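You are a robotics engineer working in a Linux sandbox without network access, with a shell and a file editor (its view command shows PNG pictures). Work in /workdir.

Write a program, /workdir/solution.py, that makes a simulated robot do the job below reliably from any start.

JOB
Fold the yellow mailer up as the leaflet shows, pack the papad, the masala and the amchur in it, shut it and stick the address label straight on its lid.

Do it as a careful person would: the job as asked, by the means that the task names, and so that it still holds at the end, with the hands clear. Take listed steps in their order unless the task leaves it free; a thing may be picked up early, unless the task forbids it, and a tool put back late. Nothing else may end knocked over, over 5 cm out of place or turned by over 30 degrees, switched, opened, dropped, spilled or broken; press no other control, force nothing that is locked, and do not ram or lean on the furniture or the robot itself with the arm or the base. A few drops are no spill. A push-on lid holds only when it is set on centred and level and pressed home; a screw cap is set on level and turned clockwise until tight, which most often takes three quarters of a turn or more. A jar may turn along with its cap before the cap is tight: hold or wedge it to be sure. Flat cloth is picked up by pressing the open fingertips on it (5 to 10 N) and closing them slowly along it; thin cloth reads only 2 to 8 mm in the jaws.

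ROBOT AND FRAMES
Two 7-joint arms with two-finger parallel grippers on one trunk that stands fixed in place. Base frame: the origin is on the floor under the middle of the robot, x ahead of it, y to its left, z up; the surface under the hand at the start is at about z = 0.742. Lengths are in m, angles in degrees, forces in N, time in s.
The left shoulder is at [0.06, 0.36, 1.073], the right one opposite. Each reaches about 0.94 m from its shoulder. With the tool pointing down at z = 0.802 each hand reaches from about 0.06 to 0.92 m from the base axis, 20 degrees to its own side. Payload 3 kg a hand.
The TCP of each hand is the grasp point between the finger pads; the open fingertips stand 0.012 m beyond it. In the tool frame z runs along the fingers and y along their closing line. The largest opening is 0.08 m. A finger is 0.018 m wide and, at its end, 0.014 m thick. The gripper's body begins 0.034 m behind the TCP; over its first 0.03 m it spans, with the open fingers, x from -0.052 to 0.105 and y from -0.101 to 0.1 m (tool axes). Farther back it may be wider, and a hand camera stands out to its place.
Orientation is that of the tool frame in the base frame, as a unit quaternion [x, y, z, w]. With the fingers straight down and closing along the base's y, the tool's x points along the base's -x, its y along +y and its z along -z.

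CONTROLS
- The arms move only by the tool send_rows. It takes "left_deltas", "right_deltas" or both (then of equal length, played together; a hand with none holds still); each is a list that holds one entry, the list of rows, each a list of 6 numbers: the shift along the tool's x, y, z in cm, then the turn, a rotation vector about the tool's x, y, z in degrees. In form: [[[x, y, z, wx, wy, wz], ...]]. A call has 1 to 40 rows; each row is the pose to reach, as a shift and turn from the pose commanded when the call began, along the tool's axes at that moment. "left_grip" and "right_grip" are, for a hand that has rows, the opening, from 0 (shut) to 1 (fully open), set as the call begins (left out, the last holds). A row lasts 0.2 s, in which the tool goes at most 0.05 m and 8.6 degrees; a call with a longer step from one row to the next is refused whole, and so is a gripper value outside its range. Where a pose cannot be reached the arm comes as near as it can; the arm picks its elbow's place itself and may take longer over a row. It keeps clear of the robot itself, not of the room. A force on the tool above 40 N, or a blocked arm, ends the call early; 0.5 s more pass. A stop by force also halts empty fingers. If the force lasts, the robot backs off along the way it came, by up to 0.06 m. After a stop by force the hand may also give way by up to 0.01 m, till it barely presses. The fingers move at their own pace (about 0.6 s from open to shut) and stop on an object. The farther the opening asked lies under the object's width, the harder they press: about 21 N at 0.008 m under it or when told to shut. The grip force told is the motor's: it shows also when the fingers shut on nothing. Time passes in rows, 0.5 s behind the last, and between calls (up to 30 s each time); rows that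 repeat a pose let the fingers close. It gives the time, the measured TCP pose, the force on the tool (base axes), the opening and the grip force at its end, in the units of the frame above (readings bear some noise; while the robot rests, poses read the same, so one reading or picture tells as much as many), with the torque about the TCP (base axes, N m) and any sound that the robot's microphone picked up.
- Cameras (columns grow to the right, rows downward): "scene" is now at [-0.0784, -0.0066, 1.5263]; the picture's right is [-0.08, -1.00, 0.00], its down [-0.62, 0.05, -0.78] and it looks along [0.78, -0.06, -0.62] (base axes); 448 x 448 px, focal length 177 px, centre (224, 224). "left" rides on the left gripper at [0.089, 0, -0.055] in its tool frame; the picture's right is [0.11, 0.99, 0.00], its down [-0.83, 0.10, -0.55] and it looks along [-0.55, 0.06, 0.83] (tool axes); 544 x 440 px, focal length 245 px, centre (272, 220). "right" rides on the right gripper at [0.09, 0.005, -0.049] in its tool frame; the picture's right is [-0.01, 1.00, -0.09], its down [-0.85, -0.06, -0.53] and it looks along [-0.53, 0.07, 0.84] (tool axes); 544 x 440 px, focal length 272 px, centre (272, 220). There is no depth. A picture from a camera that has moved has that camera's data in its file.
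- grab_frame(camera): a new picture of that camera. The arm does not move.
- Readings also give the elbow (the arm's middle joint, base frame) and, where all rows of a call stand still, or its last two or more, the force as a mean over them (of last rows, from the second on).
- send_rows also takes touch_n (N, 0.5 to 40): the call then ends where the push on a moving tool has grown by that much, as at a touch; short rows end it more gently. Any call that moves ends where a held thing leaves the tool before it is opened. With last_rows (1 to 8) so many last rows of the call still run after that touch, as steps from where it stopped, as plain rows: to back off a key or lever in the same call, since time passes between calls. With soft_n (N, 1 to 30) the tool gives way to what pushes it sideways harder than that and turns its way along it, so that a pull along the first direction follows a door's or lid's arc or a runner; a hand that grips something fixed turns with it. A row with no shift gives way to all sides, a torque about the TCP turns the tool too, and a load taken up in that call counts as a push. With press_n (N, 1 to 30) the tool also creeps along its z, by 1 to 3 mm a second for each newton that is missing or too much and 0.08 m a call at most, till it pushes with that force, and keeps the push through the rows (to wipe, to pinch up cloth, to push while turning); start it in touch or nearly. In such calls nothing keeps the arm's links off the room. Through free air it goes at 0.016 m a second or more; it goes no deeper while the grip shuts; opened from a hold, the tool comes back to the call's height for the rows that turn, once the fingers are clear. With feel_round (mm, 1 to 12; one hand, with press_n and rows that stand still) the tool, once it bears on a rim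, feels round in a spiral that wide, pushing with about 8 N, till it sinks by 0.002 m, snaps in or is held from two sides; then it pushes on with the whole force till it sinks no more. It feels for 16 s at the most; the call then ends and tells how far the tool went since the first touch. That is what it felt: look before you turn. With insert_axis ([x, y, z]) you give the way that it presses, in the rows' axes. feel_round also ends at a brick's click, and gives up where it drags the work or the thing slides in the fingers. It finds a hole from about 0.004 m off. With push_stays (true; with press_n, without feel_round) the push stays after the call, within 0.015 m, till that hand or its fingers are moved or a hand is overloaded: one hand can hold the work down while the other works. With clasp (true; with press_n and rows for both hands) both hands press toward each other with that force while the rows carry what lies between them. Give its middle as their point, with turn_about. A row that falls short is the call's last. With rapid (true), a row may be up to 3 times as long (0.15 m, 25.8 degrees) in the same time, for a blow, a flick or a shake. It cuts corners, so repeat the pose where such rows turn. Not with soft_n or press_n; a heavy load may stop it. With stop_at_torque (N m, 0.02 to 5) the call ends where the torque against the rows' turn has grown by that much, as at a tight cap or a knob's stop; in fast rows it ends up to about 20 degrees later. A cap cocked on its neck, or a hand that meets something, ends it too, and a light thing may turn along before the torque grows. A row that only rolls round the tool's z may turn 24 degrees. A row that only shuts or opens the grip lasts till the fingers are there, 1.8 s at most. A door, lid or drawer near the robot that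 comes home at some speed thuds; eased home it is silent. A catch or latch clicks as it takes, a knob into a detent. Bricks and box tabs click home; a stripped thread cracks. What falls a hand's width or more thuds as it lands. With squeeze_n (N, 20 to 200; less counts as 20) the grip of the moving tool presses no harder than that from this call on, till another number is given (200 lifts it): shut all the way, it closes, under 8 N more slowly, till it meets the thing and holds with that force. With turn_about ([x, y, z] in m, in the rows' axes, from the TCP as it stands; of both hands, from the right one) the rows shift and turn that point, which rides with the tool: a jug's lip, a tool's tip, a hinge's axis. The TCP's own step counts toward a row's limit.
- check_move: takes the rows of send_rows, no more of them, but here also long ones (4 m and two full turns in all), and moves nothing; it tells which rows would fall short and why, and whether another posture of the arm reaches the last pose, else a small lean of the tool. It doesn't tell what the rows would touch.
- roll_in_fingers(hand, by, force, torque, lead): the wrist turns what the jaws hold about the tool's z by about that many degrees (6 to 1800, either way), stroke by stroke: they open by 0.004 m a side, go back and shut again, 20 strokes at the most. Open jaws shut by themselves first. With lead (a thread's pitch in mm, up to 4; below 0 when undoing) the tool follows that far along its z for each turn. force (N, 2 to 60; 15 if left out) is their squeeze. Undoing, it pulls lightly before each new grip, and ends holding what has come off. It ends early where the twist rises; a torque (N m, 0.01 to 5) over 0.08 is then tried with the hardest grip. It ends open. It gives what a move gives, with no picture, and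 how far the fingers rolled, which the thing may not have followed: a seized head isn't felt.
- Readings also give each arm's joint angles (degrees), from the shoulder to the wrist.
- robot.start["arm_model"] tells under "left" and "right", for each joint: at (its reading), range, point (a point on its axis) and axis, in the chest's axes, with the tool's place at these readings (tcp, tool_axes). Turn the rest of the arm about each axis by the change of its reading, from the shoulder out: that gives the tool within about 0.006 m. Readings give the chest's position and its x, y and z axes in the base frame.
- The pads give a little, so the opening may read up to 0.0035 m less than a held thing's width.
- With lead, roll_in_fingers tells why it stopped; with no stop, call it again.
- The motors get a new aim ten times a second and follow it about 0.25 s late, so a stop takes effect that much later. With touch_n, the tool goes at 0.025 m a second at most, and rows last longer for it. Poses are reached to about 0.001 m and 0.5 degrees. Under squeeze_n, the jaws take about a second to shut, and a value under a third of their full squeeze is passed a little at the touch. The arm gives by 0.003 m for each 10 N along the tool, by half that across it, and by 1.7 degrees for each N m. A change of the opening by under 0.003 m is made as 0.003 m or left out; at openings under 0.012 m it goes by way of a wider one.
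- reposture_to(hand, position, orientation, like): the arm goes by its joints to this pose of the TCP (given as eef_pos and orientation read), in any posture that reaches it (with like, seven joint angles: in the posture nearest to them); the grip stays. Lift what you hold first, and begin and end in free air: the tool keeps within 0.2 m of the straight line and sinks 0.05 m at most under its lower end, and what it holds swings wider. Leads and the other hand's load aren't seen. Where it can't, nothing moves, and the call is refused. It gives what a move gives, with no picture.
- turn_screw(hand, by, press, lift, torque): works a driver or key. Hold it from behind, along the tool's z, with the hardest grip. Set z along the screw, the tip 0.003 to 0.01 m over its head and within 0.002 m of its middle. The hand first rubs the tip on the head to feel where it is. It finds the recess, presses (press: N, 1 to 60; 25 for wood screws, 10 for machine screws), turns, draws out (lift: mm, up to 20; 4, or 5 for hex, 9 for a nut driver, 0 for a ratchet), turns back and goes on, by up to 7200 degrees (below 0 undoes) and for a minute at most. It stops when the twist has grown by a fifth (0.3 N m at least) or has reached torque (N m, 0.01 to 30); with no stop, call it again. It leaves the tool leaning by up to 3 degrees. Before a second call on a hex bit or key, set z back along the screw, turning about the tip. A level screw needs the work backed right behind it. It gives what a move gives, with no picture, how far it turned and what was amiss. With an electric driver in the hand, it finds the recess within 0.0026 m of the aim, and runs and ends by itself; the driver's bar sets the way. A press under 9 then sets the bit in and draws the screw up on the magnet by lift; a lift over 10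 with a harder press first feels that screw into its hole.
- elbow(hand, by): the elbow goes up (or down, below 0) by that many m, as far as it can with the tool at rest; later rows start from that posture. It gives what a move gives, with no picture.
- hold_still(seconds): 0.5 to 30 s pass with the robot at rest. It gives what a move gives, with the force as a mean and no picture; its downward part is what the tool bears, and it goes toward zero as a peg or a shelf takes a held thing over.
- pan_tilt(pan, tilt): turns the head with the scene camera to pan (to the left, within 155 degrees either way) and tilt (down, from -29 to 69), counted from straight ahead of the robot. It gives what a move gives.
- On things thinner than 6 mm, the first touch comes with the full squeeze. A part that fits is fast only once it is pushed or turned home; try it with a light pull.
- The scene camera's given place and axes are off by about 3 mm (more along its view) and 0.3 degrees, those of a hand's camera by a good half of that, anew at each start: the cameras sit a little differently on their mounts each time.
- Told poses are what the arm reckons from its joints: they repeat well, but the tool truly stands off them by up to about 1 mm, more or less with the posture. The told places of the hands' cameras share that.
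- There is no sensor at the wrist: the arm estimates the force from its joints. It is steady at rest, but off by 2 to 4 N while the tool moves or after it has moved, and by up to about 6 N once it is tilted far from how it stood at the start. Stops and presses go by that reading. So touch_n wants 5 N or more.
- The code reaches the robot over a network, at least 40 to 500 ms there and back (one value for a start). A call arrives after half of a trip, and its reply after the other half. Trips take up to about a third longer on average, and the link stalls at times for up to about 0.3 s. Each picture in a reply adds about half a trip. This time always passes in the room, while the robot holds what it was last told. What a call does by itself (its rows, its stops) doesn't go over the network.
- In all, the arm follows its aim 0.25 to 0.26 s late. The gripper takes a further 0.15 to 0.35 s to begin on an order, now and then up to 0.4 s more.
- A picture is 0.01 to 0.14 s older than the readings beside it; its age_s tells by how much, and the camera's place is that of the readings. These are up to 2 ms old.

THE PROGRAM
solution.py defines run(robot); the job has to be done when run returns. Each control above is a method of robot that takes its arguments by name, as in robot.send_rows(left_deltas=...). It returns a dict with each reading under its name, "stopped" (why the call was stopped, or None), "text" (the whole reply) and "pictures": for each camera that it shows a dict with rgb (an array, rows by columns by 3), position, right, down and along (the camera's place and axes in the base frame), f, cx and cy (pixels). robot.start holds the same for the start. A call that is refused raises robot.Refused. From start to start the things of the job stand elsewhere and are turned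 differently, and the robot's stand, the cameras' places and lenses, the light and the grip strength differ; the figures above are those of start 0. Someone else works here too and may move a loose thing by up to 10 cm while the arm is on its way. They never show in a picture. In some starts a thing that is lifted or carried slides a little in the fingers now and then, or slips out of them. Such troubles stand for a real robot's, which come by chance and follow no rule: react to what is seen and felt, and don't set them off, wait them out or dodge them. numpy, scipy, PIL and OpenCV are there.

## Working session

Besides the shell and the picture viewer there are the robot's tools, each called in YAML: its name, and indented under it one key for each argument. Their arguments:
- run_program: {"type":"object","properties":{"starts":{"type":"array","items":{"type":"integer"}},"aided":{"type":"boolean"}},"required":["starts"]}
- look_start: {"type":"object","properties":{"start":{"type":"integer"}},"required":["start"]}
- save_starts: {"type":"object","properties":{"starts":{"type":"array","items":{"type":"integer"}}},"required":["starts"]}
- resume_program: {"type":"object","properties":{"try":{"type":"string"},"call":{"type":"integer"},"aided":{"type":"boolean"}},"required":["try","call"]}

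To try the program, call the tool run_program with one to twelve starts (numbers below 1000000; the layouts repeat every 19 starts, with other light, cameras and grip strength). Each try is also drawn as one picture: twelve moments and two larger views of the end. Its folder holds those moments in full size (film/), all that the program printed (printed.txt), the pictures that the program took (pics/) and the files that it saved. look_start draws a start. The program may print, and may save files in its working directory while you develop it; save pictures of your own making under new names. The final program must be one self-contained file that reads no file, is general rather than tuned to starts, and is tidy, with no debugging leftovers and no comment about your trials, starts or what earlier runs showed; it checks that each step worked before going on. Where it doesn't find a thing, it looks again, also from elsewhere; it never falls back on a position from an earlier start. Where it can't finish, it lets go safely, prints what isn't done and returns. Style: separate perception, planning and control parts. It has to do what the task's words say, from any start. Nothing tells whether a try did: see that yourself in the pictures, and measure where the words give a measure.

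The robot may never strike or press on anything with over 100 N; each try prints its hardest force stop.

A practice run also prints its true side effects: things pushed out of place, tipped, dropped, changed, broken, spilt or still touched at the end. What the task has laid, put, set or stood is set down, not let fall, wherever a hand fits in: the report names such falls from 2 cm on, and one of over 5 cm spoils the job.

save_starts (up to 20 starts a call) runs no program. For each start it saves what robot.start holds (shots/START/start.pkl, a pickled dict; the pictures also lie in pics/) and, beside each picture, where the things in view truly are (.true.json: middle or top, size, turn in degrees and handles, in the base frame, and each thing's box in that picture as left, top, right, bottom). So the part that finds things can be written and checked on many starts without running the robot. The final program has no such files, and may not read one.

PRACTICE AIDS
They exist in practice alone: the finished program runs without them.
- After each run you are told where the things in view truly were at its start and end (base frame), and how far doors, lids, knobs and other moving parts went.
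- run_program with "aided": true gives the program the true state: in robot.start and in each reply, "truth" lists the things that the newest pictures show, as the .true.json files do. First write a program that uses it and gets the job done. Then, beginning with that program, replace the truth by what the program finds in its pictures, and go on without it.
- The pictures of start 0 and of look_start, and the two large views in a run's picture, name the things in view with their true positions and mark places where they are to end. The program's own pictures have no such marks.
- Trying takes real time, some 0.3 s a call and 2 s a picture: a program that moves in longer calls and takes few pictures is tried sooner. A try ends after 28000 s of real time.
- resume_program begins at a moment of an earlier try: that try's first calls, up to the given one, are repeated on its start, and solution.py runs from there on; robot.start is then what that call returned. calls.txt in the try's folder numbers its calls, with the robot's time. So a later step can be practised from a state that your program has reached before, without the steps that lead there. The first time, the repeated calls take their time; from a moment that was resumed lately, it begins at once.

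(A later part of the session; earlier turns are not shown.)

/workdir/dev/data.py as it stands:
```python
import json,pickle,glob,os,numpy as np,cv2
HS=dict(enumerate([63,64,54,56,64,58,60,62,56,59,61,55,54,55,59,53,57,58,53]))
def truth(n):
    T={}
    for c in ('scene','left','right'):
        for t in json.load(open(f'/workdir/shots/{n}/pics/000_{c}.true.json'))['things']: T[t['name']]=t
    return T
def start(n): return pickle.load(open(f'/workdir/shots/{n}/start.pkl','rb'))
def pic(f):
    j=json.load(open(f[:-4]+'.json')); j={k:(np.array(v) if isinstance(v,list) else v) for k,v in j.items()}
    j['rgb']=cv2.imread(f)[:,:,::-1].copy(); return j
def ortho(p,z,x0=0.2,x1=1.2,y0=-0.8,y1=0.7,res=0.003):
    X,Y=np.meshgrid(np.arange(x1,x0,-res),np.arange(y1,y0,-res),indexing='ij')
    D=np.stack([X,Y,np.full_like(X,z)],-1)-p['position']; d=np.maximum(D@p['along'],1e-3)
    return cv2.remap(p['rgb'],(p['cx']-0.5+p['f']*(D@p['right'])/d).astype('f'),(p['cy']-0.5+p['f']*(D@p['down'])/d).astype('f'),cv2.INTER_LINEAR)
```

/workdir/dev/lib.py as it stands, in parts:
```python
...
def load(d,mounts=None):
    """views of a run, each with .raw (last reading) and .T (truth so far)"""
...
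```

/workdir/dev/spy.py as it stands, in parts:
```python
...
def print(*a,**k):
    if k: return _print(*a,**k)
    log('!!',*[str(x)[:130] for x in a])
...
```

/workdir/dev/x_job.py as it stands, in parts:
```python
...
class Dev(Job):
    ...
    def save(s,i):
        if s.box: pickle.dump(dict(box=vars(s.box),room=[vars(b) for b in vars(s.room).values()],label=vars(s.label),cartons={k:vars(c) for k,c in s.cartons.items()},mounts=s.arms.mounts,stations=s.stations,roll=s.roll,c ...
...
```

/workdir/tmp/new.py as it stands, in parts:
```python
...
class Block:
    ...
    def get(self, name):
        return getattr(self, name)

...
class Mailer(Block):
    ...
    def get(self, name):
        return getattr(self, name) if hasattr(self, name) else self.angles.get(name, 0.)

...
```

View /workdir/runs/105_start162/film.png

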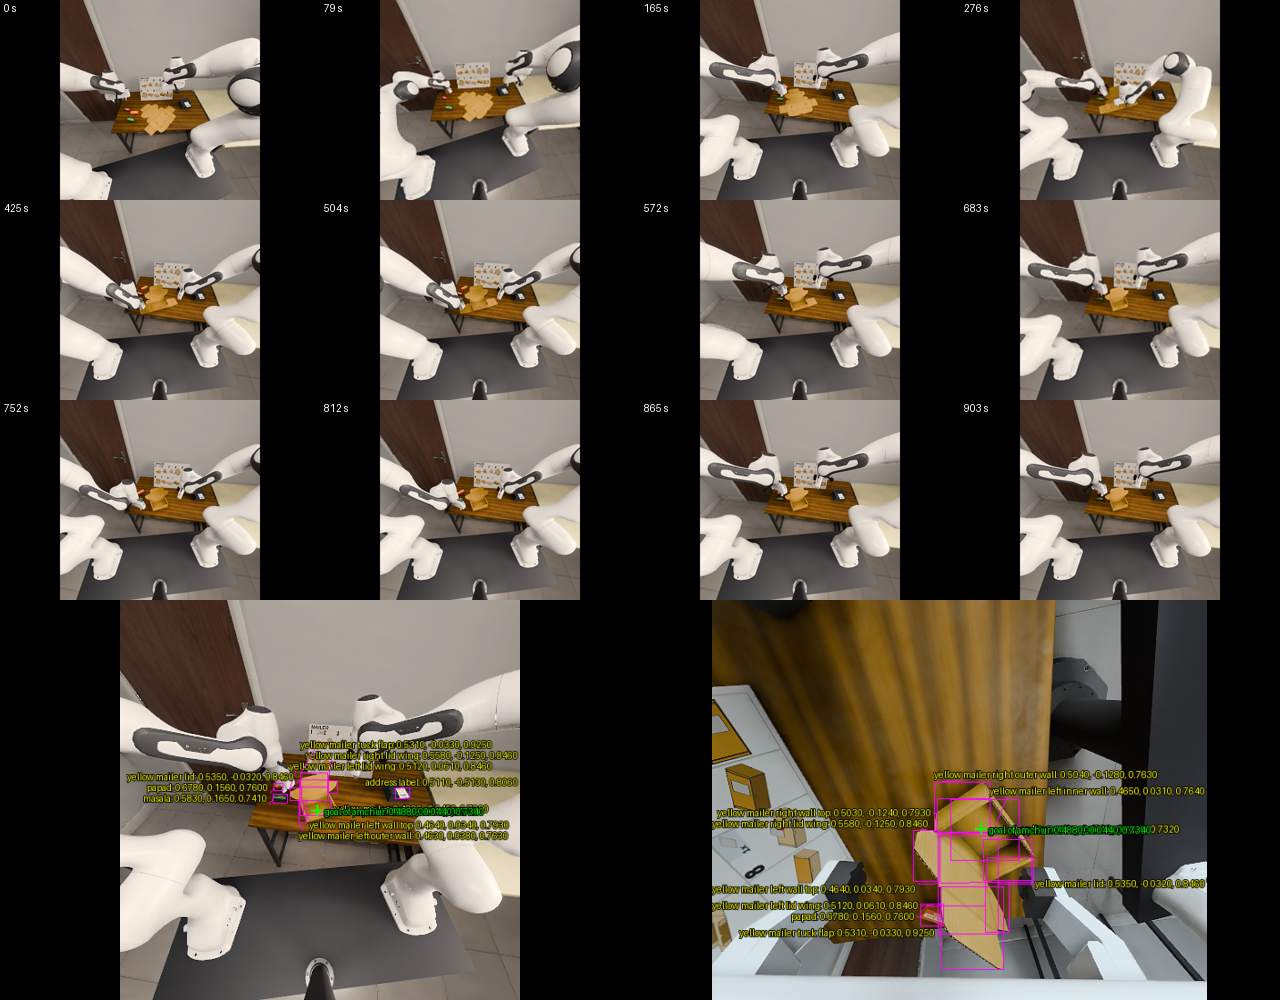

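View /workdir/tmp/a.png

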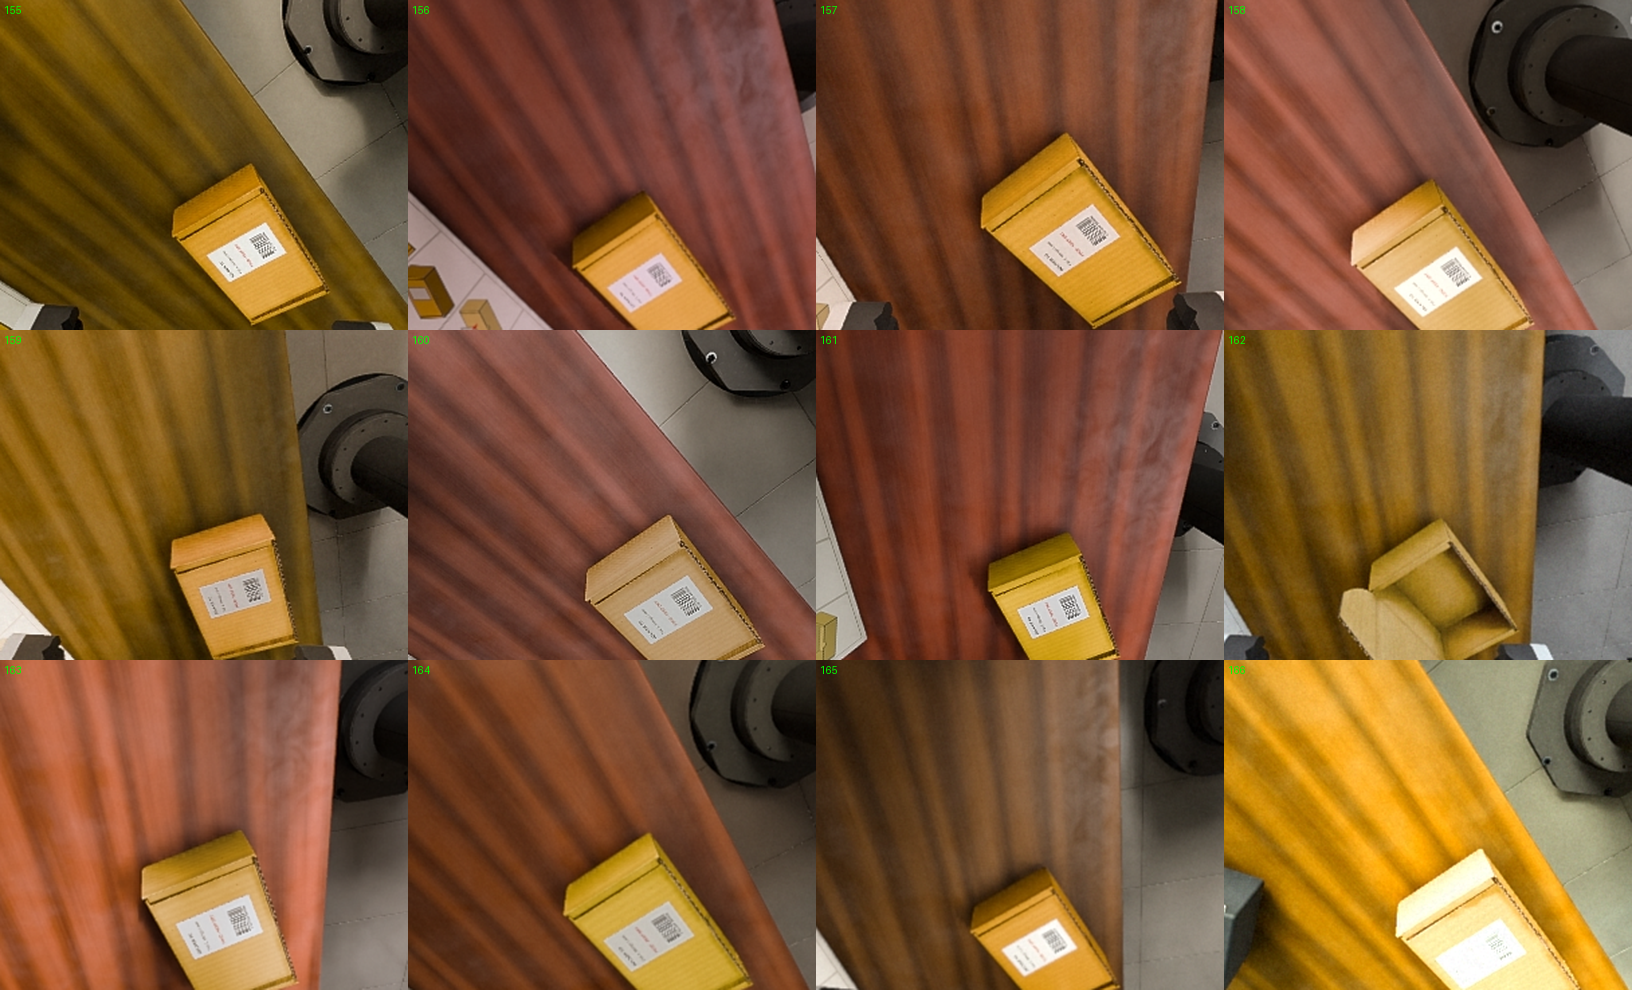

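```bash
cd /workdir && python3 -c "
from PIL import Image
d='runs/105_start162/pics/'
ims=[Image.open(d+f'{n}_left.png') for n in (518,520,522,524)]
W=Image.new('RGB',(1088,880))
for i,m in enumerate(ims): W.paste(m,((i%2)*544,(i//2)*440))
W.save('tmp/b.png')"; cat src/c_room.py
```

```text
CARTONS = {'papad': (27, 0.085), 'masala': (120, 0.075), 'amchur': (7, 0.059)}      # hue, usual length
CARTON_WIDTH, CARTON_HEIGHT = 0.04, 0.0195
LABEL_SIZE = (0.05, 0.075, 0.0004)
FEEDER_SIZE = (0.12, 0.118, 0.075)
LEAFLET_SIZE = (0.42, 0.16, 0.24)


@dataclass
class Room:
    """What stays where it is. The v axis of each points away from the robot."""
    table: Block
    leaflet: Block
    feeder: Block


def mosaic(views, points, feature):
    """The mean of a feature over the views that show each point, and whether any does."""
    shown = [view.shows(points) for view in views]
    total = sum(feature(view.colours(points)) * seen for view, seen in zip(views, shown))
    count = np.sum(shown, 0)
    return (total / np.maximum(count, 1)).astype(np.float32), (count > 0).astype(np.float32)


def patch_mean(values, seen, cell, yaw, middle, size):
    """For every cell, the mean over a rectangle set off from it; and the share of that rectangle in view."""
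    half = int((math.hypot(*middle) + math.hypot(*size) / 2) / cell) + 1
    near = plane_grid((-half, -half), (half + 1, half + 1), 1) * cell
    inside = np.clip(0.5 - Block(*rz(yaw)[:2, :2] @ middle, 0, yaw, *size, 0).gap(near) / cell, 0, 1)
    kernel = (inside / inside.sum()).astype(np.float32)
    share = cv2.filter2D(seen, -1, kernel, borderType=cv2.BORDER_CONSTANT)
    return cv2.filter2D(values * seen, -1, kernel, borderType=cv2.BORDER_CONSTANT) / np.maximum(share, 1e-3), share


def best_place(grid, yaws, score):
    """The greatest score(yaw) over a grid: (score, x, y, yaw)."""
    scores = ((score(yaw), yaw) for yaw in yaws)
    return max((values.max(), *grid.reshape(-1, 2)[values.argmax()], yaw) for values, yaw in scores)


def whiteness(rgb):
    return rgb.min(-1)


def warmth(rgb):
    return (rgb[..., 0] - rgb[..., 2]) / (rgb[..., 0] + 30)


def find_table(views, blank):
    """The wooden top: its front edge and its two ends. The blank may hide parts of them."""
    def step(frame, points, inward):
        inner, outer = (frame.to_base(lift(points + side * 0.008 * np.array(inward), 0)) for side in (1, -1))
        bare = np.isinf(first_hit(blank.slabs().values(), blank.origin + UP, inner).min(0))
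        rise, count = 0, 0
        for view in views:
            seen = bare & view.shows(inner) & view.shows(outer)
            rise += (np.clip(warmth(view.colours(inner)) - warmth(view.colours(outer)), -0.2, 0.2) * seen).sum(1)
            count += seen.sum(1)
        return np.convolve(rise / np.maximum(count, points.shape[1]), np.ones(5), 'same')

    fronts, ends = plane_grid((-0.34, -0.45), (0, 0.45), 0.003)[:, ::6, ::-1], []
    scores = [(step(blank.but(yaw=yaw), fronts, (0, 1)), yaw) for yaw in np.arange(-120, -60, 0.75)]
    score, yaw = max(scores, key=lambda pair: pair[0].max())
    front, frame = fronts[score.argmax(), 0, 1], blank.but(yaw=yaw)
    for side in (-1, 1):
        points = plane_grid((0.28, front + 0.02), (0.75, front + 0.35), 0.003)[:, ::4] * (side, 1)
        ends.append(points[step(frame, points, (-side, 0)).argmax(), 0, 0])
    return Block(*frame.to_base((np.mean(ends), front + 0.3, 0)), yaw, ends[1] - ends[0], 0.6, 0)


def find_leaflet(views, table):
    """The leaflet and its stand, by the line where its white foot meets the table."""
    cell, (length, depth, _) = 0.005, LEAFLET_SIZE
    grid = plane_grid((-0.5, -0.05), (0.5, 0.28), cell)
    white, seen = mosaic(views, table.to_base(lift(grid, 0)), lambda rgb: np.log(whiteness(rgb) + 30))

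    def score(yaw):
        paper, wood = (patch_mean(white, seen, cell, yaw, (0, v), (length, 0.016)) for v in (0.01, -0.01))
        return (paper[0] - wood[0]) * np.minimum(paper[1], wood[1])

    _, u, v, yaw = best_place(grid, range(-24, 25, 2), score)
    return Block(*table.to_base((u, v, 0) + rz(yaw) @ (0, depth / 2, 0)), table.yaw + yaw, *LEAFLET_SIZE)


def label_edge(view, colours):
    return falls(whiteness(colours)) / 15


def fit_label(views, label, reaches=(4, 3, 2, 1.3, 1)):
    label, found = fit_edges(label, dict(x=0.008, y=0.008, yaw=8), views, label_edge, reaches, 0.003)
    return label, quality(found)


def find_held_label(view, ahead):
    """The label in the fingers, in a frame whose origin is at the fingertips and whose v axis runs along them."""
    guesses = [Block(*rz(yaw) @ (0, ahead, 0), yaw, *LABEL_SIZE) for yaw in range(-24, 25, 8)]
    return max((fit_label([view], guess) for guess in guesses), key=lambda fit: fit[1])


def find_label(views, table):
    """The white label on the near side of its dark feeder. Returns it and the quality of the match."""
    cell, z = 0.004, table.z + FEEDER_SIZE[2]
    grid = plane_grid((-0.6, -0.4), (0.6, 0.35), cell)
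    points = table.to_base(lift(grid, FEEDER_SIZE[2]))
    white, seen = mosaic(views, points, lambda rgb: np.log(whiteness(rgb) + 30))
    dark, _ = mosaic(views, points, lambda rgb: np.log(np.maximum(2 * rgb[..., 0] - rgb[..., 2], 0) + 30))

    def score(yaw):
        paper, share = patch_mean(white, seen, cell, yaw, (0, 0), LABEL_SIZE[:2])
        around = [patch_mean(dark, seen, cell, yaw, *part) for part in (
            ((0, 0.068), (0.11, 0.055)), ((-0.042, 0.02), (0.028, 0.05)), ((0.042, 0.02), (0.028, 0.05)))]
        return (paper - np.max([mean for mean, _ in around], 0)) * share * np.min([part for _, part in around], 0)

    _, u, v, yaw = best_place(grid, range(-88, 89, 8), score)
    guesses = [Block(*table.to_base((u, v, 0))[:2], z, wrap(table.yaw + yaw + more), *LABEL_SIZE) for more in range(-30, 31, 10)]
    return max((fit_label(views, guess, (8, 5, 3, 2, 1.3, 1)) for guess in guesses), key=lambda fit: fit[1])


def feeder_under(label):
    return Block(*label.to_base((0, 0.045, -FEEDER_SIZE[2])), label.yaw, *FEEDER_SIZE)


def hue_of(rgb):
    """Hue and saturation."""
    hsv = cv2.cvtColor(np.float32(rgb).reshape(1, -1, 3), cv2.COLOR_RGB2HSV).reshape(np.shape(rgb))
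    return hsv[..., 0], hsv[..., 1]


def carton_colour(view, carton):
    spots = [(u * carton.length, v * carton.width, carton.height) for u in (-.33, -.28, .28, .33) for v in (-.36, .36)]
    return np.median(view.colours(carton.to_base(spots)), 0)


def fit_carton(views, carton):
    """Fits a carton's top face, which is of one colour but for its white name strip."""
    def edge(view, colours):
        paint = carton_colour(view, carton)
        white = whiteness(view.colours(carton.to_base(np.linspace((-.02, -.005, 0), (.02, .005, 0)) + UP * carton.height)))
        unlike = np.linalg.norm(colours - paint, axis=-1) / np.linalg.norm(paint)
        inside = np.maximum(np.exp(-unlike / 0.6), 1.5 * whiteness(colours) / white.max() - 0.3)
        sharp = np.linalg.norm(falls(colours), axis=-1) / (0.08 * np.linalg.norm(paint))
        before = np.pad(inside, ((0, 0), (2, 0)), 'edge')[:, :-6]
        after = np.pad(inside, ((0, 0), (0, 2)), 'edge')[:, 6:]
        return sharp * np.clip((np.minimum(before, 0.9) - after) / 0.1, 0, 1)

    spreads = dict(x=0.008, y=0.008, yaw=8, length=0.008, width=0.003)
    carton, found = fit_edges(carton, spreads, views, edge, (5, 3, 2, 1.3, 1), 0.002)
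    return carton, quality(found)


def find_cartons(views, table, obstacles=(), middle=None, reach=0.16, floor=0.):
    """Cartons that lie flat, on the whole table or round a place: name -> Block.

    At the rim of an obstacle, whose print may look like a carton, they have to be seen more clearly.
    """
    cell = 0.002
    if middle is None:
        grid = plane_grid(table.corners().min(0)[:2], table.corners().max(0)[:2], cell)
    else:
        grid = plane_grid(middle[:2] - reach, middle[:2] + reach, cell)
    points = lift(grid, table.z + floor + CARTON_HEIGHT)
    white, seen = mosaic(views, points, whiteness)
    yaws, ridges = range(0, 180, 10), []
    for yaw in yaws:
        strip, *sides = (patch_mean(white, seen, cell, yaw, (0, v), (0.07, 0.011)) for v in (0, -0.014, 0.014))
        ridges.append(np.min([(strip[0] - mean) * share for mean, share in sides], 0) * strip[1])
    ridge = np.max(ridges, 0) * (table.gap(grid) < 0)
    for obstacle in obstacles:
        ridge *= obstacle.gap(grid) > -0.04
    matches = []
    for _ in range(20):
        at = np.unravel_index(ridge.argmax(), ridge.shape)
        if ridge[at] < 20:
            break
        strength = min(ridge[at] / 50, 1)
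        guess = Block(*grid[at], table.z + floor, yaws[np.argmax(np.array(ridges)[:, at[0], at[1]])], 0.06,
                      CARTON_WIDTH, CARTON_HEIGHT)
        ridge *= guess.gap(grid) > 0.018
        showing = [view for view in views if view.shows(guess.corners(CARTON_HEIGHT)).sum() > 2]
        if not showing:
            continue
        doubt = 0.28 * any(obstacle.gap(guess.origin) < 0.015 for obstacle in obstacles)
        hue, saturation = hue_of(np.mean([carton_colour(view, guess) for view in showing], 0))
        for name, (usual_hue, length) in CARTONS.items():
            miss = abs(wrap(hue - usual_hue)) / (40 if name == 'masala' else 20)
            if miss < 1 and saturation > 0.3:
                carton, fit = fit_carton(showing, guess.but(length=length))
                score = fit * strength - doubt - 0.3 * miss ** 2 - 0.2 * ((carton.length - length) / 0.015) ** 2
                matches.append((score, name, carton))
    cartons = {}
    for score, name, carton in sorted(matches, key=lambda match: -match[0]):
        if score > 0.25 and name not in cartons and all(other.gap(carton.origin) > 0 for other in cartons.values()):
            cartons[name] = carton
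    return cartons
```

View /workdir/tmp/b.png

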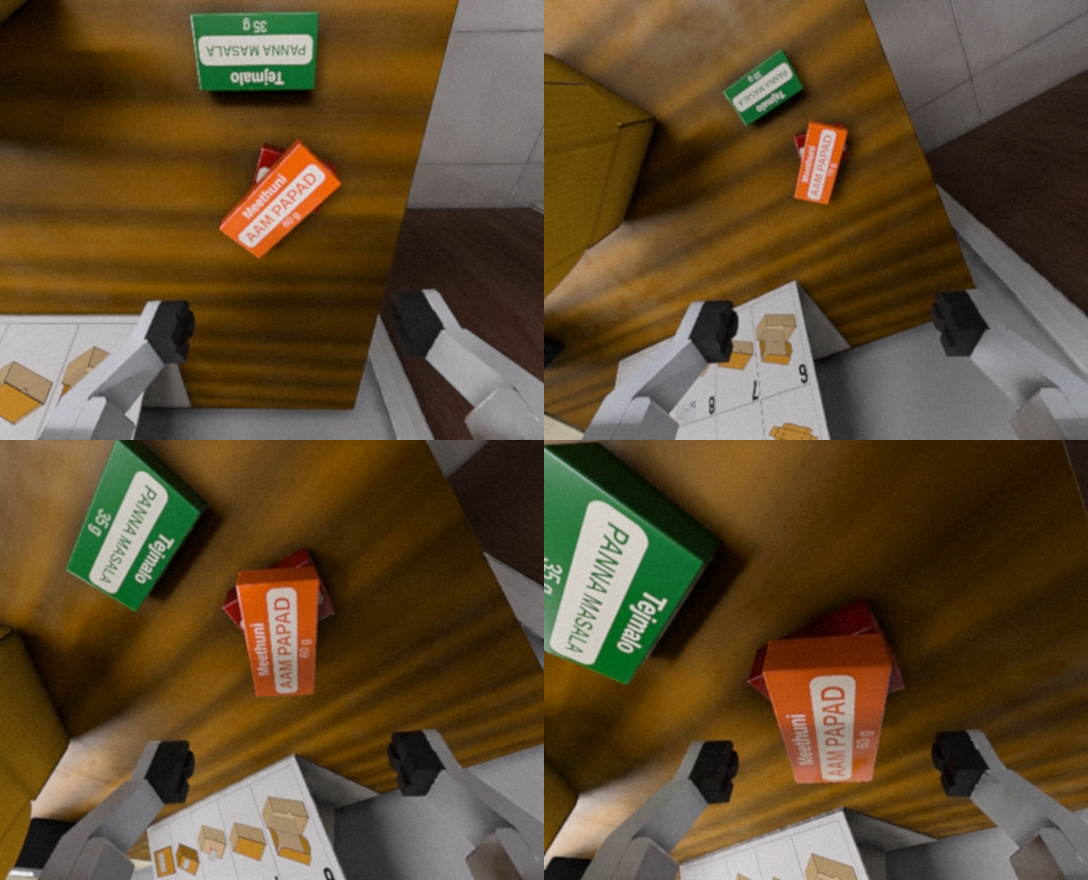

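```bash
cd /workdir && sed -n 1,95p src/d_3pack.py; grep -n "def grip_pose" -A14 src/*.py; grep -n "def placed" -A4 src/*.py; grep -n "def fit_edges" -A60 src/b_fit.py | head -90
```

```text
def carton_watch_pose(point, hand, twist=0, height=0.13):
    """A pose from which the hand's camera sees a place on the table from close by."""
    out = point[:2] - shoulder(hand)
    spot = shoulder(hand) + out * min(1, 0.74 / np.linalg.norm(out))
    yaw = bearing(hand, point) / 2 + twist
    return np.array([*spot, point[2] + height, yaw, *(8 * np.array(cs(yaw)))])


def raised_clear(pose, room, tall):
    """A pose, raised till the open hand is clear of the room and of other tall things."""
    poses = [raised(pose, z) for z in np.arange(0, 0.17, 0.02)]
    return next((pose for pose in poses if hand_gap(pose, JAWS, room, tall) > 0.01), poses[-1])


def way_round(box, room, hand, pose):
    """From above a pose near the table to the side of the open box: clear of its lid and the room, short, and low."""
    s, lid = SIGN[hand], standing_lid(box)
    start, end = raised(pose, 0.035), at(box, (s * (lid.length / 2 + 0.11), -0.04, 0.045), 0, (0, -GRIP_LEAN))
    spots = box.to_base(lift(plane_grid((0.14, 0.06), (0.35, 0.31), 0.04).reshape(-1, 2) * (s, 1), 0.045 + TIP))
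    middles = [(start + end) / 2] + [np.r_[spot, turned] for spot in spots for turned in np.linspace(start[3:], end[3:], 3)]

    def cost(way):
        poses = np.linspace(way[:-1], way[1:], 7).reshape(-1, 6)
        balls = np.array([np.vstack([hand_balls(pose, 0.04), np.r_[pose[:3], 0.04]]) for pose in poses])
        lack = (shortfall(room_gap(room, balls), 0.03) + shortfall(ball_gap(lid, balls), 0.02)
                + strain(hand, poses) / 3)
        return ((lack / 0.006) ** 2).mean() + np.linalg.norm(np.diff(way[:, :3], axis=0), axis=1).sum() / 0.1 + way[0, 2] / 0.04

    return list(min((raised(np.array([start, middle, end]), z) for middle in middles for z in (0, 0.07)), key=cost))


def packing_pose(box, back, u, z, v=0., tilt=0., aside=0.):
    """A held carton, whose middle lies `back` beyond the fingertips, with its bottom at u, z in the box."""
    return at(box, (u, v + 0.0017 - back, z + GRIP_HEIGHT), 0, (-tilt, -GRIP_LEAN), (0, aside, 0))


def plan_packing(box, widths, index):
    """The places (u, z, v, tilt, aside) through which a carton goes in.

    The fingers leave no room to set a carton against a wall. So the first goes in right of the middle, the second
    pushes it to the right wall and goes in left of the middle, and the third, tilted, pushes the second to the
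    left wall and goes between them.
    """
    width, top = widths[index], CARD + CARTON_HEIGHT
    gap = min((box.length - 0.025 - sum(widths)) / 4, 0.007)
    edge, reach = box.length / 2 - 0.0125 - gap, box.length / 2 - 0.038
    low = max(CARD + 0.0015, box.height - 0.04 - GRIP_HEIGHT)
    over = max(low, top + 0.002 - GRIP_HEIGHT)
    if index == 0:
        return [(reach - width / 2, low)]
    if index == 1:
        u = width / 2 - reach
        return [(u, over), (edge - widths[0] - width / 2, over), (u, over), (u, low)]
    tilt = np.clip(math.degrees((0.0695 - box.height) / 0.075), 0, 9.5)
    u = max(edge - widths[0] - gap - width, widths[1] - reach + 0.004)
    pushes = [(side, top - 0.0045, 0, tilt, width / 2) for side in (u, widths[1] - edge, widths[1] - edge + gap)]
    return pushes + [((widths[1] - widths[0]) / 2, over + 0.0005)]


LABEL_LEAN = 55                         # the fingers come at the label from aslant, one above it and one below
LABEL_GRIP = 0.0255                     # from the label's middle to the fingertips
LABEL_U = 0.12                          # where the leaflet shows the label, as a share of the mailer's length


def slanted(block, point, roll, drop=0., lean=LABEL_LEAN):
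    """The fingers pointing along a block's v axis and down, the hand's camera to one side (roll is 1 or -1)."""
    return at(block, point, 90 * roll, (0, -lean), (0, drop * roll, 0))


def label_pick_way(label, roll, lean):
    return [slanted(label, (0, -LABEL_GRIP - back, 0.003 + z), roll, lean=lean)
            for back, z in ((0.05, 0.12), (0.035, 0), (0, 0), (0, 0.15))]


def label_pose(box, roll, v, z, drop=0.):
    return slanted(box, (LABEL_U * box.length, v, box.height + 0.002 + z), roll, drop)


def label_lay_way(box, roll):
    """Brings the label's drooping far end to its place on the lid, then lowers the held end about it."""
    free = LABEL_GRIP + LABEL_SIZE[1] / 2 - 0.0005
    arc = [(0.0345 - math.sqrt(free ** 2 - z ** 2) + 0.074 * (0.04 - z), z)
           for z in (0.04, 0.035, 0.03, 0.025, 0.02, 0.016, 0.013)]
    return [label_pose(box, roll, v, z) for v, z in [(-0.02, 0.16), (-0.015, 0.05)] + arc]


def label_frame(box, pose):
    """The origin and the axes of the plane in which the label droops from the fingers over the box."""
    across, ahead = rz(box.yaw)[:, 0], tool_axes(pose)[:, 2]
    return tip_of(pose), np.c_[across, ahead, np.cross(across, ahead)] @ turn((-4, 0, 0))


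def label_correction(box, pose, held):
src/d_2layout.py:145:def grip_pose(carton, hand):
src/d_2layout.py-146-    """The jaws across a carton's width, the wrist near the middle of its roll."""
src/d_2layout.py-147-    easy = bearing(hand, carton.origin) + 20 * SIGN[hand]
src/d_2layout.py-148-    yaw = easy + wrap(carton.yaw - easy, 180)
src/d_2layout.py-149-    along = np.array([*cs(yaw), 0])
src/d_2layout.py-150-    return tip_pose(carton.origin - GRIP_BACK * along + UP * GRIP_HEIGHT, yaw, -GRIP_LEAN * along[:2])
src/d_2layout.py-151-
src/d_2layout.py-152-
src/d_2layout.py-153-def finger_room(carton, opening, others):
src/d_2layout.py-154-    """The room that the fingertips, open either side of a carton, leave to other things."""
src/d_2layout.py-155-    spots = [(u, side * (opening / 2 + FINGER), 0) for u in np.linspace(-0.018, 0.018, 7) for side in (-1, 1)]
src/d_2layout.py-156-    return min([other.gap(carton.to_base(spots)).min() for other in others if other is not carton], default=1)
src/d_2layout.py-157-
src/d_2layout.py-158-
src/d_2layout.py-159-def grip_opening(carton, others):
src/d_2layout.py:60:def placed(block, place):
src/d_2layout.py-61-    return block.but(x=place[0], y=place[1], yaw=place[2])
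src/d_2layout.py-62-
src/d_2layout.py-63-
src/d_2layout.py-64-def blank_balls(box, filled):
137:def fit_edges(model, spreads, views, tone, reaches=(8, 5, 3, 2, 1.3, 1, 1), spacing=0.005, only=None, mounts=()):
138-    """Moves the values named in `spreads` till the model's edges lie on those in the views.
139-
140-    The mounts of the cameras named in `mounts` are corrected too, in place.
141-    Returns the model and, for each slab, how well each of its visible edge points was found (0 to 1).
142-    """
143-    names, spread = list(spreads), np.array(list(spreads.values()))
144-    moved = np.zeros(len(names) + 6 * len(mounts))
145-    for reach in reaches:
146-        corners = slab_corners(model)
147-        varied = [slab_corners(model.but(**{name: model.get(name) + 0.01 * spreads[name]})) for name in names]
148-        normal_matrix, pull, found = np.eye(len(moved)), -moved, {}
149-        for view in views:
150-            contour = Contour(model, view, spacing, only)
151-            if not len(contour.start):
152-                continue
153-            at, normal, offset, weight = contour.match(corners, tone, reach)
154-            changed = [contour.pixels(other) for other in varied]
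155-            for camera in mounts:
156-                changed += [contour.pixels(corners, nudge * (camera == view.camera))
157-                            for nudge in np.diag(0.01 * MOUNT_SPREAD)]
158-            slope = np.sum((np.array(changed) - at) * normal, -1) / 0.01
159-            normal_matrix += slope * weight @ slope.T / (reach + 1) ** 2
160-            pull += slope * weight @ offset / (reach + 1) ** 2
161-            for name in set(contour.names):
162-                found.setdefault(name, []).extend(weight[contour.names == name])
163-        step = np.linalg.solve(normal_matrix, pull)
164-        moved += step
165-        model = model.but(**{name: model.get(name) + by for name, by in zip(names, step[:len(names)] * spread)})
166-        for camera, by in zip(mounts, step[len(names):].reshape(-1, 6)):
167-            next(view for view in views if view.camera == camera).mount[:] += by * MOUNT_SPREAD
168-    return model, found
169-
170-
171-def quality(found, least=40):
172-    weights = sum(found.values(), [])
173-    return sum(weights) / max(len(weights), least)
174-
175-
176-def falls(values):
177-    return values[:, :-4] - values[:, 4:]
178-
179-
180-def brightness(rgb):
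181-    return rgb[..., 1] + 15
182-
183-
184-def yellowness(rgb):
185-    return np.maximum(rgb[..., :2].min(-1) - rgb[..., 2], 0) + 30
186-
187-
188-def blank_edge(view, colours):
189-    tone = brightness(colours)
190-    return falls(tone) / (0.1 * tone.mean(1, keepdims=True))
191-
192-
193-def find_blank(view, guess, spreads):
194-    """Searches a view for the flat blank at any place and turn. Returns it and the quality of the match."""
195-    cell, half = 0.005, 64
196-    grid = plane_grid((0.0, -0.95), (1.3, 0.75), cell)
197-    points = lift(grid, guess.z + CARD)
```

```bash
cd /workdir && sed -n 28,75p runs/105_start158/calls.txt | tr '\n' ';'; echo; ls runs/105_start158/pics | grep png | sed -n 12,40p | tr '\n' ' '; cat dev/packed.py; cat dev/lib.py | head -40
```

```text
28 62.7 s send_rows;29 63.5 s send_rows;30 63.6 s grab_frame;31 64.8 s send_rows;32 65.6 s send_rows;33 66.4 s send_rows;34 67.2 s send_rows;35 68.0 s send_rows;36 68.9 s send_rows;37 69.7 s send_rows;38 70.5 s send_rows;39 71.3 s send_rows;40 72.2 s send_rows;41 73.0 s send_rows;42 73.8 s send_rows;43 74.6 s send_rows;44 75.4 s send_rows;45 76.3 s send_rows;46 77.1 s send_rows;47 77.9 s send_rows;48 78.7 s send_rows;49 82.4 s send_rows;50 86.3 s send_rows;51 89.1 s send_rows;52 90.0 s reposture_to;53 90.8 s reposture_to;54 93.6 s send_rows;55 97.6 s send_rows;56 97.8 s grab_frame;57 99.1 s send_rows;58 99.9 s send_rows;59 100.7 s send_rows;60 101.5 s send_rows;61 102.4 s send_rows;62 103.2 s send_rows;63 104.0 s send_rows;64 104.8 s send_rows;65 105.7 s send_rows;66 106.5 s send_rows;67 107.3 s send_rows;68 108.1 s send_rows;69 109.0 s send_rows;70 109.8 s send_rows;71 110.6 s send_rows;72 111.4 s send_rows;73 112.2 s send_rows;74 113.1 s send_rows;75 114.8 s send_rows;
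024_right.png 026_right.png 038_right.png 069_right.png 101_right.png 103_right.png 106_right.png 108_right.png 119_left.png 120_right.png 121_scene.png 134_left.png 135_right.png 136_scene.png 140_left.png 141_right.png 142_scene.png 156_left.png 157_right.png 158_scene.png 166_left.png 167_right.png 168_scene.png 176_left.png 177_right.png 178_scene.png 181_left.png 182_right.png 183_scene.png import sys,glob,os
from PIL import Image,ImageDraw
ds=sorted(glob.glob(f'/workdir/runs/{sys.argv[1]}_start*'),key=lambda d:int(d.split('start')[-1]))
back=int(sys.argv[2]) if len(sys.argv)>2 else 12
im=Image.new('RGB',(408*4,330*((len(ds)+3)//4)))
for i,d in enumerate(ds):
    f=sorted(glob.glob(d+'/pics/*_left.png'),key=lambda f:int(os.path.basename(f).split('_')[0]))[-back]
    p=Image.open(f).convert('RGB').crop((102,90,442,365)).resize((408,330),Image.LANCZOS)
    ImageDraw.Draw(p).text((4,4),d.split('start')[-1]+' '+os.path.basename(f),fill=(0,255,0))
    im.paste(p,(408*(i%4),330*(i//4)))
im.save('/workdir/tmp/a.png')
import sys,glob,time; sys.path.insert(0,'/workdir/dev')
from data import *
for f in sorted(glob.glob('/workdir/src/[a-d]_*.py')): exec(compile(open(f).read(),f,'exec'))
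def true_mailer(n):
    m=truth(n)['yellow mailer']; return Mailer(*m['centre'][:2],m['foot_top_z'][0],m['yaw'],*m['size'][:2],HS[n]/1000)
def diff(a,b): return ' '.join(f'{k[0]}{(getattr(a,k)-getattr(b,k))*1000:+.1f}' for k in ('x','y','z','length','width','height'))+f' yaw{wrap(a.yaw-b.yaw):+.1f}'
def draw(view,models,scale=2,tone=None,rot=True,spacing=0.005):
    im=cv2.resize(view.rgb[:,:,::-1],None,fx=scale,fy=scale,interpolation=cv2.INTER_CUBIC).clip(0,255).astype('u1')
    for m in models:
        c=Contour(m,view,spacing)
        if not len(c.start): continue
        at=c.pixels(slab_corners(m)); w=c.match(slab_corners(m),tone,1)[3] if tone else np.ones(len(at))
        for p,k in zip(at,w): cv2.circle(im,tuple(np.int32(np.round((p+0.5)*scale-0.5))),1,(255,255,0) if k>0.4 else (255,0,255),-1)
    return im if view.camera=='scene' or not rot else im[::-1,::-1].copy()
def sheet(ims,cols,f='/workdir/tmp/a.png'):
    H=max(i.shape[0] for i in ims);W=max(i.shape[1] for i in ims); M=np.zeros((-(-len(ims)//cols)*H,cols*W,3),np.uint8)
    for k,i in enumerate(ims): M[k//cols*H:k//cols*H+i.shape[0],k%cols*W:k%cols*W+i.shape[1]]=i if i.ndim==3 else i[...,None]
    cv2.imwrite(f,M)
def load(d,mounts=None):
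    """views of a run, each with .raw (last reading) and .T (truth so far)"""
    mounts={c:np.zeros(6) for c in ('left','right','scene')} if mounts is None else mounts
    fs=sorted([f for f in glob.glob(d+'/pics/*.png') if '/000_' not in f],key=lambda f:int(os.path.basename(f).split('_')[0])); out=[]; T={}
    for l in open(d+'/raw.jsonl'):
        r=json.loads(l); fresh={t['name'].replace('yellow mailer ',''):t for t in r.get('truth',[])}; T={**T,**fresh}
        if 'left_eef_pos' in r: last=r
        if r['call']=='grab_frame' and fs:
            f=fs.pop(0); c=f[:-4].split('_')[-1]
            poses={h:pose_of(np.array(last[h+'_eef_pos']),Rotation.from_quat(last[h+'_orientation']).as_matrix(),0) for h in HANDS}
            v=View(c,pic(f),mounts[c],np.vstack([hand_balls(poses[h],last[h+'_gripper_width']) for h in HANDS])); v.raw=last; v.T=T; v.fresh=fresh; v.where=r['where']; v.n=r['n']; v.poses=poses; out.append(v)
    return out
def survey_dir(n): return glob.glob(f'/workdir/runs/06[123]_start{n}')[0]
def tblock(t): return Block(*t['centre'][:2],t['foot_top_z'][0],t['yaw'],*t['size'])
def surveyed(n):
    m,k=pickle.load(open('/workdir/tmp/cal.pkl','rb'))[n]; return Mailer(**m),load(survey_dir(n),k)
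```

```bash
cd /workdir && python3 -c "
from PIL import Image,ImageDraw
d='runs/105_start158/pics/'
ns=['005_left','006_right','038_right','069_right','101_right','103_right','106_right','108_right','119_left']
W=Image.new('RGB',(544*3,440*3))
for i,n in enumerate(ns):
    m=Image.open(d+n+'.png').convert('RGB'); ImageDraw.Draw(m).text((4,4),n,fill=(0,255,0)); W.paste(m,((i%3)*544,(i//3)*440))
W.resize((1224,990)).save('tmp/b.png')
import json
for n in ns: print(n, json.load(open(d+n+'.json')).get('position'))
"; sed -n 1,60p src/d_2layout.py; sed -n 140,253p src/d_2layout.py
```

```text
005_left [0.3996, 0.2843, 1.1751]
006_right [0.3946, -0.2193, 1.177]
038_right [0.2587, 0.2698, 0.9408]
069_right [0.2562, 0.283, 0.9374]
101_right [0.2567, 0.2834, 0.937]
103_right [0.2414, 0.3236, 1.0475]
106_right [0.3387, 0.2651, 0.8891]
108_right [0.3384, 0.265, 0.8289]
119_left [0.3452, 0.2438, 1.0722]


PIVOT = np.array([0, 0.03, 0])          # the point of the blank about which it is dragged round
PLACE_SCALE = (1, 1, 0.003)             # makes the parts of a place [x, y, yaw] comparable
NEAREST, FARTHEST = 0.35, 0.765         # comfortable level distances of a wrist from its shoulder
SHOULDER_HEIGHT, STRETCHED = 1.073, 0.785
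GRIP_HEIGHT = 0.0105                    # from the bottom of a held carton up to the fingertips
GRIP_BACK, GRIP_LEAN = 0.008, 6         # a carton is held off its middle and aslant, so that the hand clears the lid


def shortfall(value, wanted):
    return np.maximum(wanted - value, 0)


def strain(hand, wrists):
    """How far wrist places lie outside the comfortable range of an arm."""
    distance = np.linalg.norm(wrists[..., :2] - shoulder(hand), axis=-1)
    return shortfall(distance, NEAREST) + shortfall(FARTHEST, distance)


def wrist_of(pose):
    return pose[:3] - 0.207 * tool_axes(pose)[:, 2]


def within_reach(hand, pose):
    """Leans a hand that points down toward its shoulder, about the fingertips, where the arm would be stretched."""
    arm = wrist_of(pose) - lift(shoulder(hand), SHOULDER_HEIGHT)
    excess = min(np.linalg.norm(arm) - STRETCHED, 0.05)
    if excess <= 0 or np.linalg.norm(pose[4:]) > 40:
        return pose
    return tip_pose(tip_of(pose), pose[3], pose[4:] - math.degrees(excess / 0.21) * unit(arm[:2]))


def ball_gap(block, balls):
    above = balls[..., 2] - block.z - block.height
    return (np.where(above > 0, np.hypot(np.maximum(block.gap(balls), 0), above), block.gap(balls)) - balls[..., 3]).min(-1)


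def clearance(points, balls):
    """How far each point lies from the nearest of many balls."""
    return np.min([KDTree(balls[balls[:, 3] == radius, :3]).query(points)[0] - radius for radius in set(balls[:, 3])], 0)


def room_gap(room, balls):
    """The room that sets of balls leave to the feeder and to the leaflet, which leans back."""
    sheared = balls.copy()
    sheared[..., :2] -= 0.5 * (balls[..., 2:3] - room.table.z) * rz(room.leaflet.yaw)[:2, 1]
    return np.minimum(ball_gap(room.feeder, balls), ball_gap(room.leaflet, sheared))


def set_out(places, points):
    """Points (or balls) given about the origin, at each of many places [x, y, yaw]."""
    c, s = np.cos(np.radians(places[..., 2:])), np.sin(np.radians(places[..., 2:]))
    out = np.broadcast_to(points, places.shape[:-1] + points.shape).copy()
    out[..., 0] = places[..., :1] + c * points[:, 0] - s * points[:, 1]
    out[..., 1] = places[..., 1:2] + s * points[:, 0] + c * points[:, 1]
    return out


def placed(block, place):
    across = np.array([*cs(twist), 0])
    return {hand: [at(placed(box, place), middle + s * span * across + UP * height, twist + s * 90, s * 10 * across[:2])
                   for place in way] for hand, s in SIGN.items()}


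def grip_pose(carton, hand):
    """The jaws across a carton's width, the wrist near the middle of its roll."""
    easy = bearing(hand, carton.origin) + 20 * SIGN[hand]
    yaw = easy + wrap(carton.yaw - easy, 180)
    along = np.array([*cs(yaw), 0])
    return tip_pose(carton.origin - GRIP_BACK * along + UP * GRIP_HEIGHT, yaw, -GRIP_LEAN * along[:2])


def finger_room(carton, opening, others):
    """The room that the fingertips, open either side of a carton, leave to other things."""
    spots = [(u, side * (opening / 2 + FINGER), 0) for u in np.linspace(-0.018, 0.018, 7) for side in (-1, 1)]
    return min([other.gap(carton.to_base(spots)).min() for other in others if other is not carton], default=1)


def grip_opening(carton, others):
    openings = carton.width + np.array([0.022, 0.016, 0.011, 0.007])
    return next((opening for opening in openings if finger_room(carton, opening, others) > 0.003), openings[-1])


def hand_gap(pose, opening, room, others):
    balls = hand_balls(pose, opening)
    return min([room_gap(room, balls)] + [ball_gap(other, balls) for other in others])


def grip_cost(carton, hand, room, others):
    pose = grip_pose(carton, hand)
    gap = hand_gap(pose, carton.width + 0.024, room, others)
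    return (strain(hand, wrist_of(pose)) / 0.02) ** 2 + (shortfall(gap, 0.005) / 0.005) ** 2


def plan_clearing(carton, hand, room, others, tall):
    """Where the hand has no room to grip a carton: the pose for pressing on its top, and the shift that frees it."""
    def lack(shift, wanted):
        place = carton.but(x=carton.x + shift[0], y=carton.y + shift[1])
        fingers = finger_room(place, place.width + 0.008, others)
        return grip_cost(place, hand, room, tall) + (shortfall(fingers, wanted) / 0.002) ** 2

    def cost(shift):
        outline = np.linspace(carton.corners(), np.roll(carton.corners(), 1, 0), 6).reshape(-1, 3)
        swept = np.linspace(outline, outline + shift, 8)
        gaps = np.min([block.gap(swept) for block in (*others, *tall, room.feeder, room.leaflet)], (0, 2))
        nearer = shortfall(gaps.min(), min(gaps[0], 0.006)) + shortfall(-room.table.gap(swept[-1]).max(), 0.01)
        return lack(shift, 0.02) + (nearer / 0.001) ** 2 + np.linalg.norm(shift) / 0.04

    shift = min(lift(plane_grid((-0.105, -0.105), (0.11, 0.11), 0.015).reshape(-1, 2), 0), key=cost)
    if lack(0 * shift, 0.006) < cost(shift) + 3:
        return None
    poses = [tip_pose(carton.origin + carton.height * UP, bearing(hand, carton.origin) + twist) for twist in (0, -35, 35, -70, 70)]
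    return max(poses, key=lambda pose: min(hand_gap(pose, 0, room, tall), 0.02)), shift


def packing_hand(box, carton):
    return 'right' if box.to_local(carton.origin)[0] > 0 else 'left'


def standing_lid(box):
    """The room that the lid and its wings take up while the box stands open."""
    return Block(*box.to_base((0, box.width / 2 + 0.01, 0)), box.yaw, box.length + 2 * box.height - 0.03, 0.04, 0.23)


def plan_parking(carton, box, room, others, taken):
    """Where to put a carton, clear of the balls `taken`, till it is packed: (cost, hand, place)."""
    spots = room.table.to_base(lift(plane_grid((-0.48, -0.28), (0.48, 0.28), 0.015), 0)).reshape(-1, 3)
    spots = spots[room.table.gap(spots) < -0.04]
    spots = spots[clearance(spots + UP * 0.01, taken) > 0.035]
    places = np.vstack([lift(spots[:, :2], room.table.yaw + twist) for twist in (-45, 0, 45, 90)])
    outline = np.vstack([SQUARE, SQUARE * (0, 1)]) * (carton.length, carton.width)
    points = set_out(places, lift(outline, carton.z + 0.01))
    free = np.min([clearance(points, taken), 0.01 - room.table.gap(points)]
                  + [other.gap(points) - 0.01 for other in others], (0, 2))
    costs = (shortfall(free, 0.03) / 0.008) ** 2 + np.linalg.norm(places[:, :2] - carton.origin[:2], axis=1) / 0.3
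    best = math.inf, None, None
    for hand in HANDS:
        reach = (strain(hand, wrist_of(grip_pose(carton, hand))) / 0.02) ** 2
        bounds = costs + reach + (shortfall(0.03, strain(hand, places)) / 0.02) ** 2
        for index in np.argsort(bounds)[:150]:
            if bounds[index] >= best[0]:
                break
            place = placed(carton, places[index])
            cost = (costs[index] + reach + grip_cost(place, hand, room, others)
                    + grip_cost(place, packing_hand(box, place), room, [standing_lid(box)]))
            if cost < best[0]:
                best = cost, hand, place
    return best


def plan_layout(box, room, cartons):
    """The two stations, and the cartons to be put out of the way first: (cost, stations, [(name, hand, place)])."""
    standing = box.but(front=82, back=82)
    pairs, costs = plan_stations((box, standing), room, cartons)
    plans = []
    while len(pairs) and len(plans) < 4 and not any(plan[0] < costs[0] + 3 for plan in plans):
        stations, cost, moves, lying, taken = pairs[0], costs[0], [], dict(cartons), []
        for stage, station in zip((box, placed(standing, stations[0])), stations):
            swept = set_out(plan_drag(stage, station, room, cartons), blank_balls(stage, True) - (0, 0, 0, 0.008)).reshape(-1, 4)
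            taken += [swept[np.unique(np.round(swept / 0.012), axis=0, return_index=True)[1]], set_out(station, work_balls(stage))]
        taken, last = np.vstack(taken), placed(standing, stations[1])
        taken = taken[taken[:, 2] - taken[:, 3] < box.z + 0.05]
        for name, carton in sorted(cartons.items(), key=lambda item: -finger_room(item[1], 0.06, cartons.values())):
            if ball_gap(carton, taken) < 0.02 or grip_cost(carton, packing_hand(last, carton), room, [standing_lid(last)]) > 4:
                extra, hand, lying[name] = plan_parking(carton, last, room, [lying[key] for key in lying if key != name], taken)
                cost += extra
                if hand is None:
                    break
                moves.append((name, hand, lying[name]))
        plans.append((cost, stations, moves))
        distinct = np.linalg.norm((pairs[:, 0] - stations[0]) * PLACE_SCALE, axis=1) > 0.05
        pairs, costs = pairs[distinct], costs[distinct]
    return min(plans, key=lambda plan: plan[0])
```

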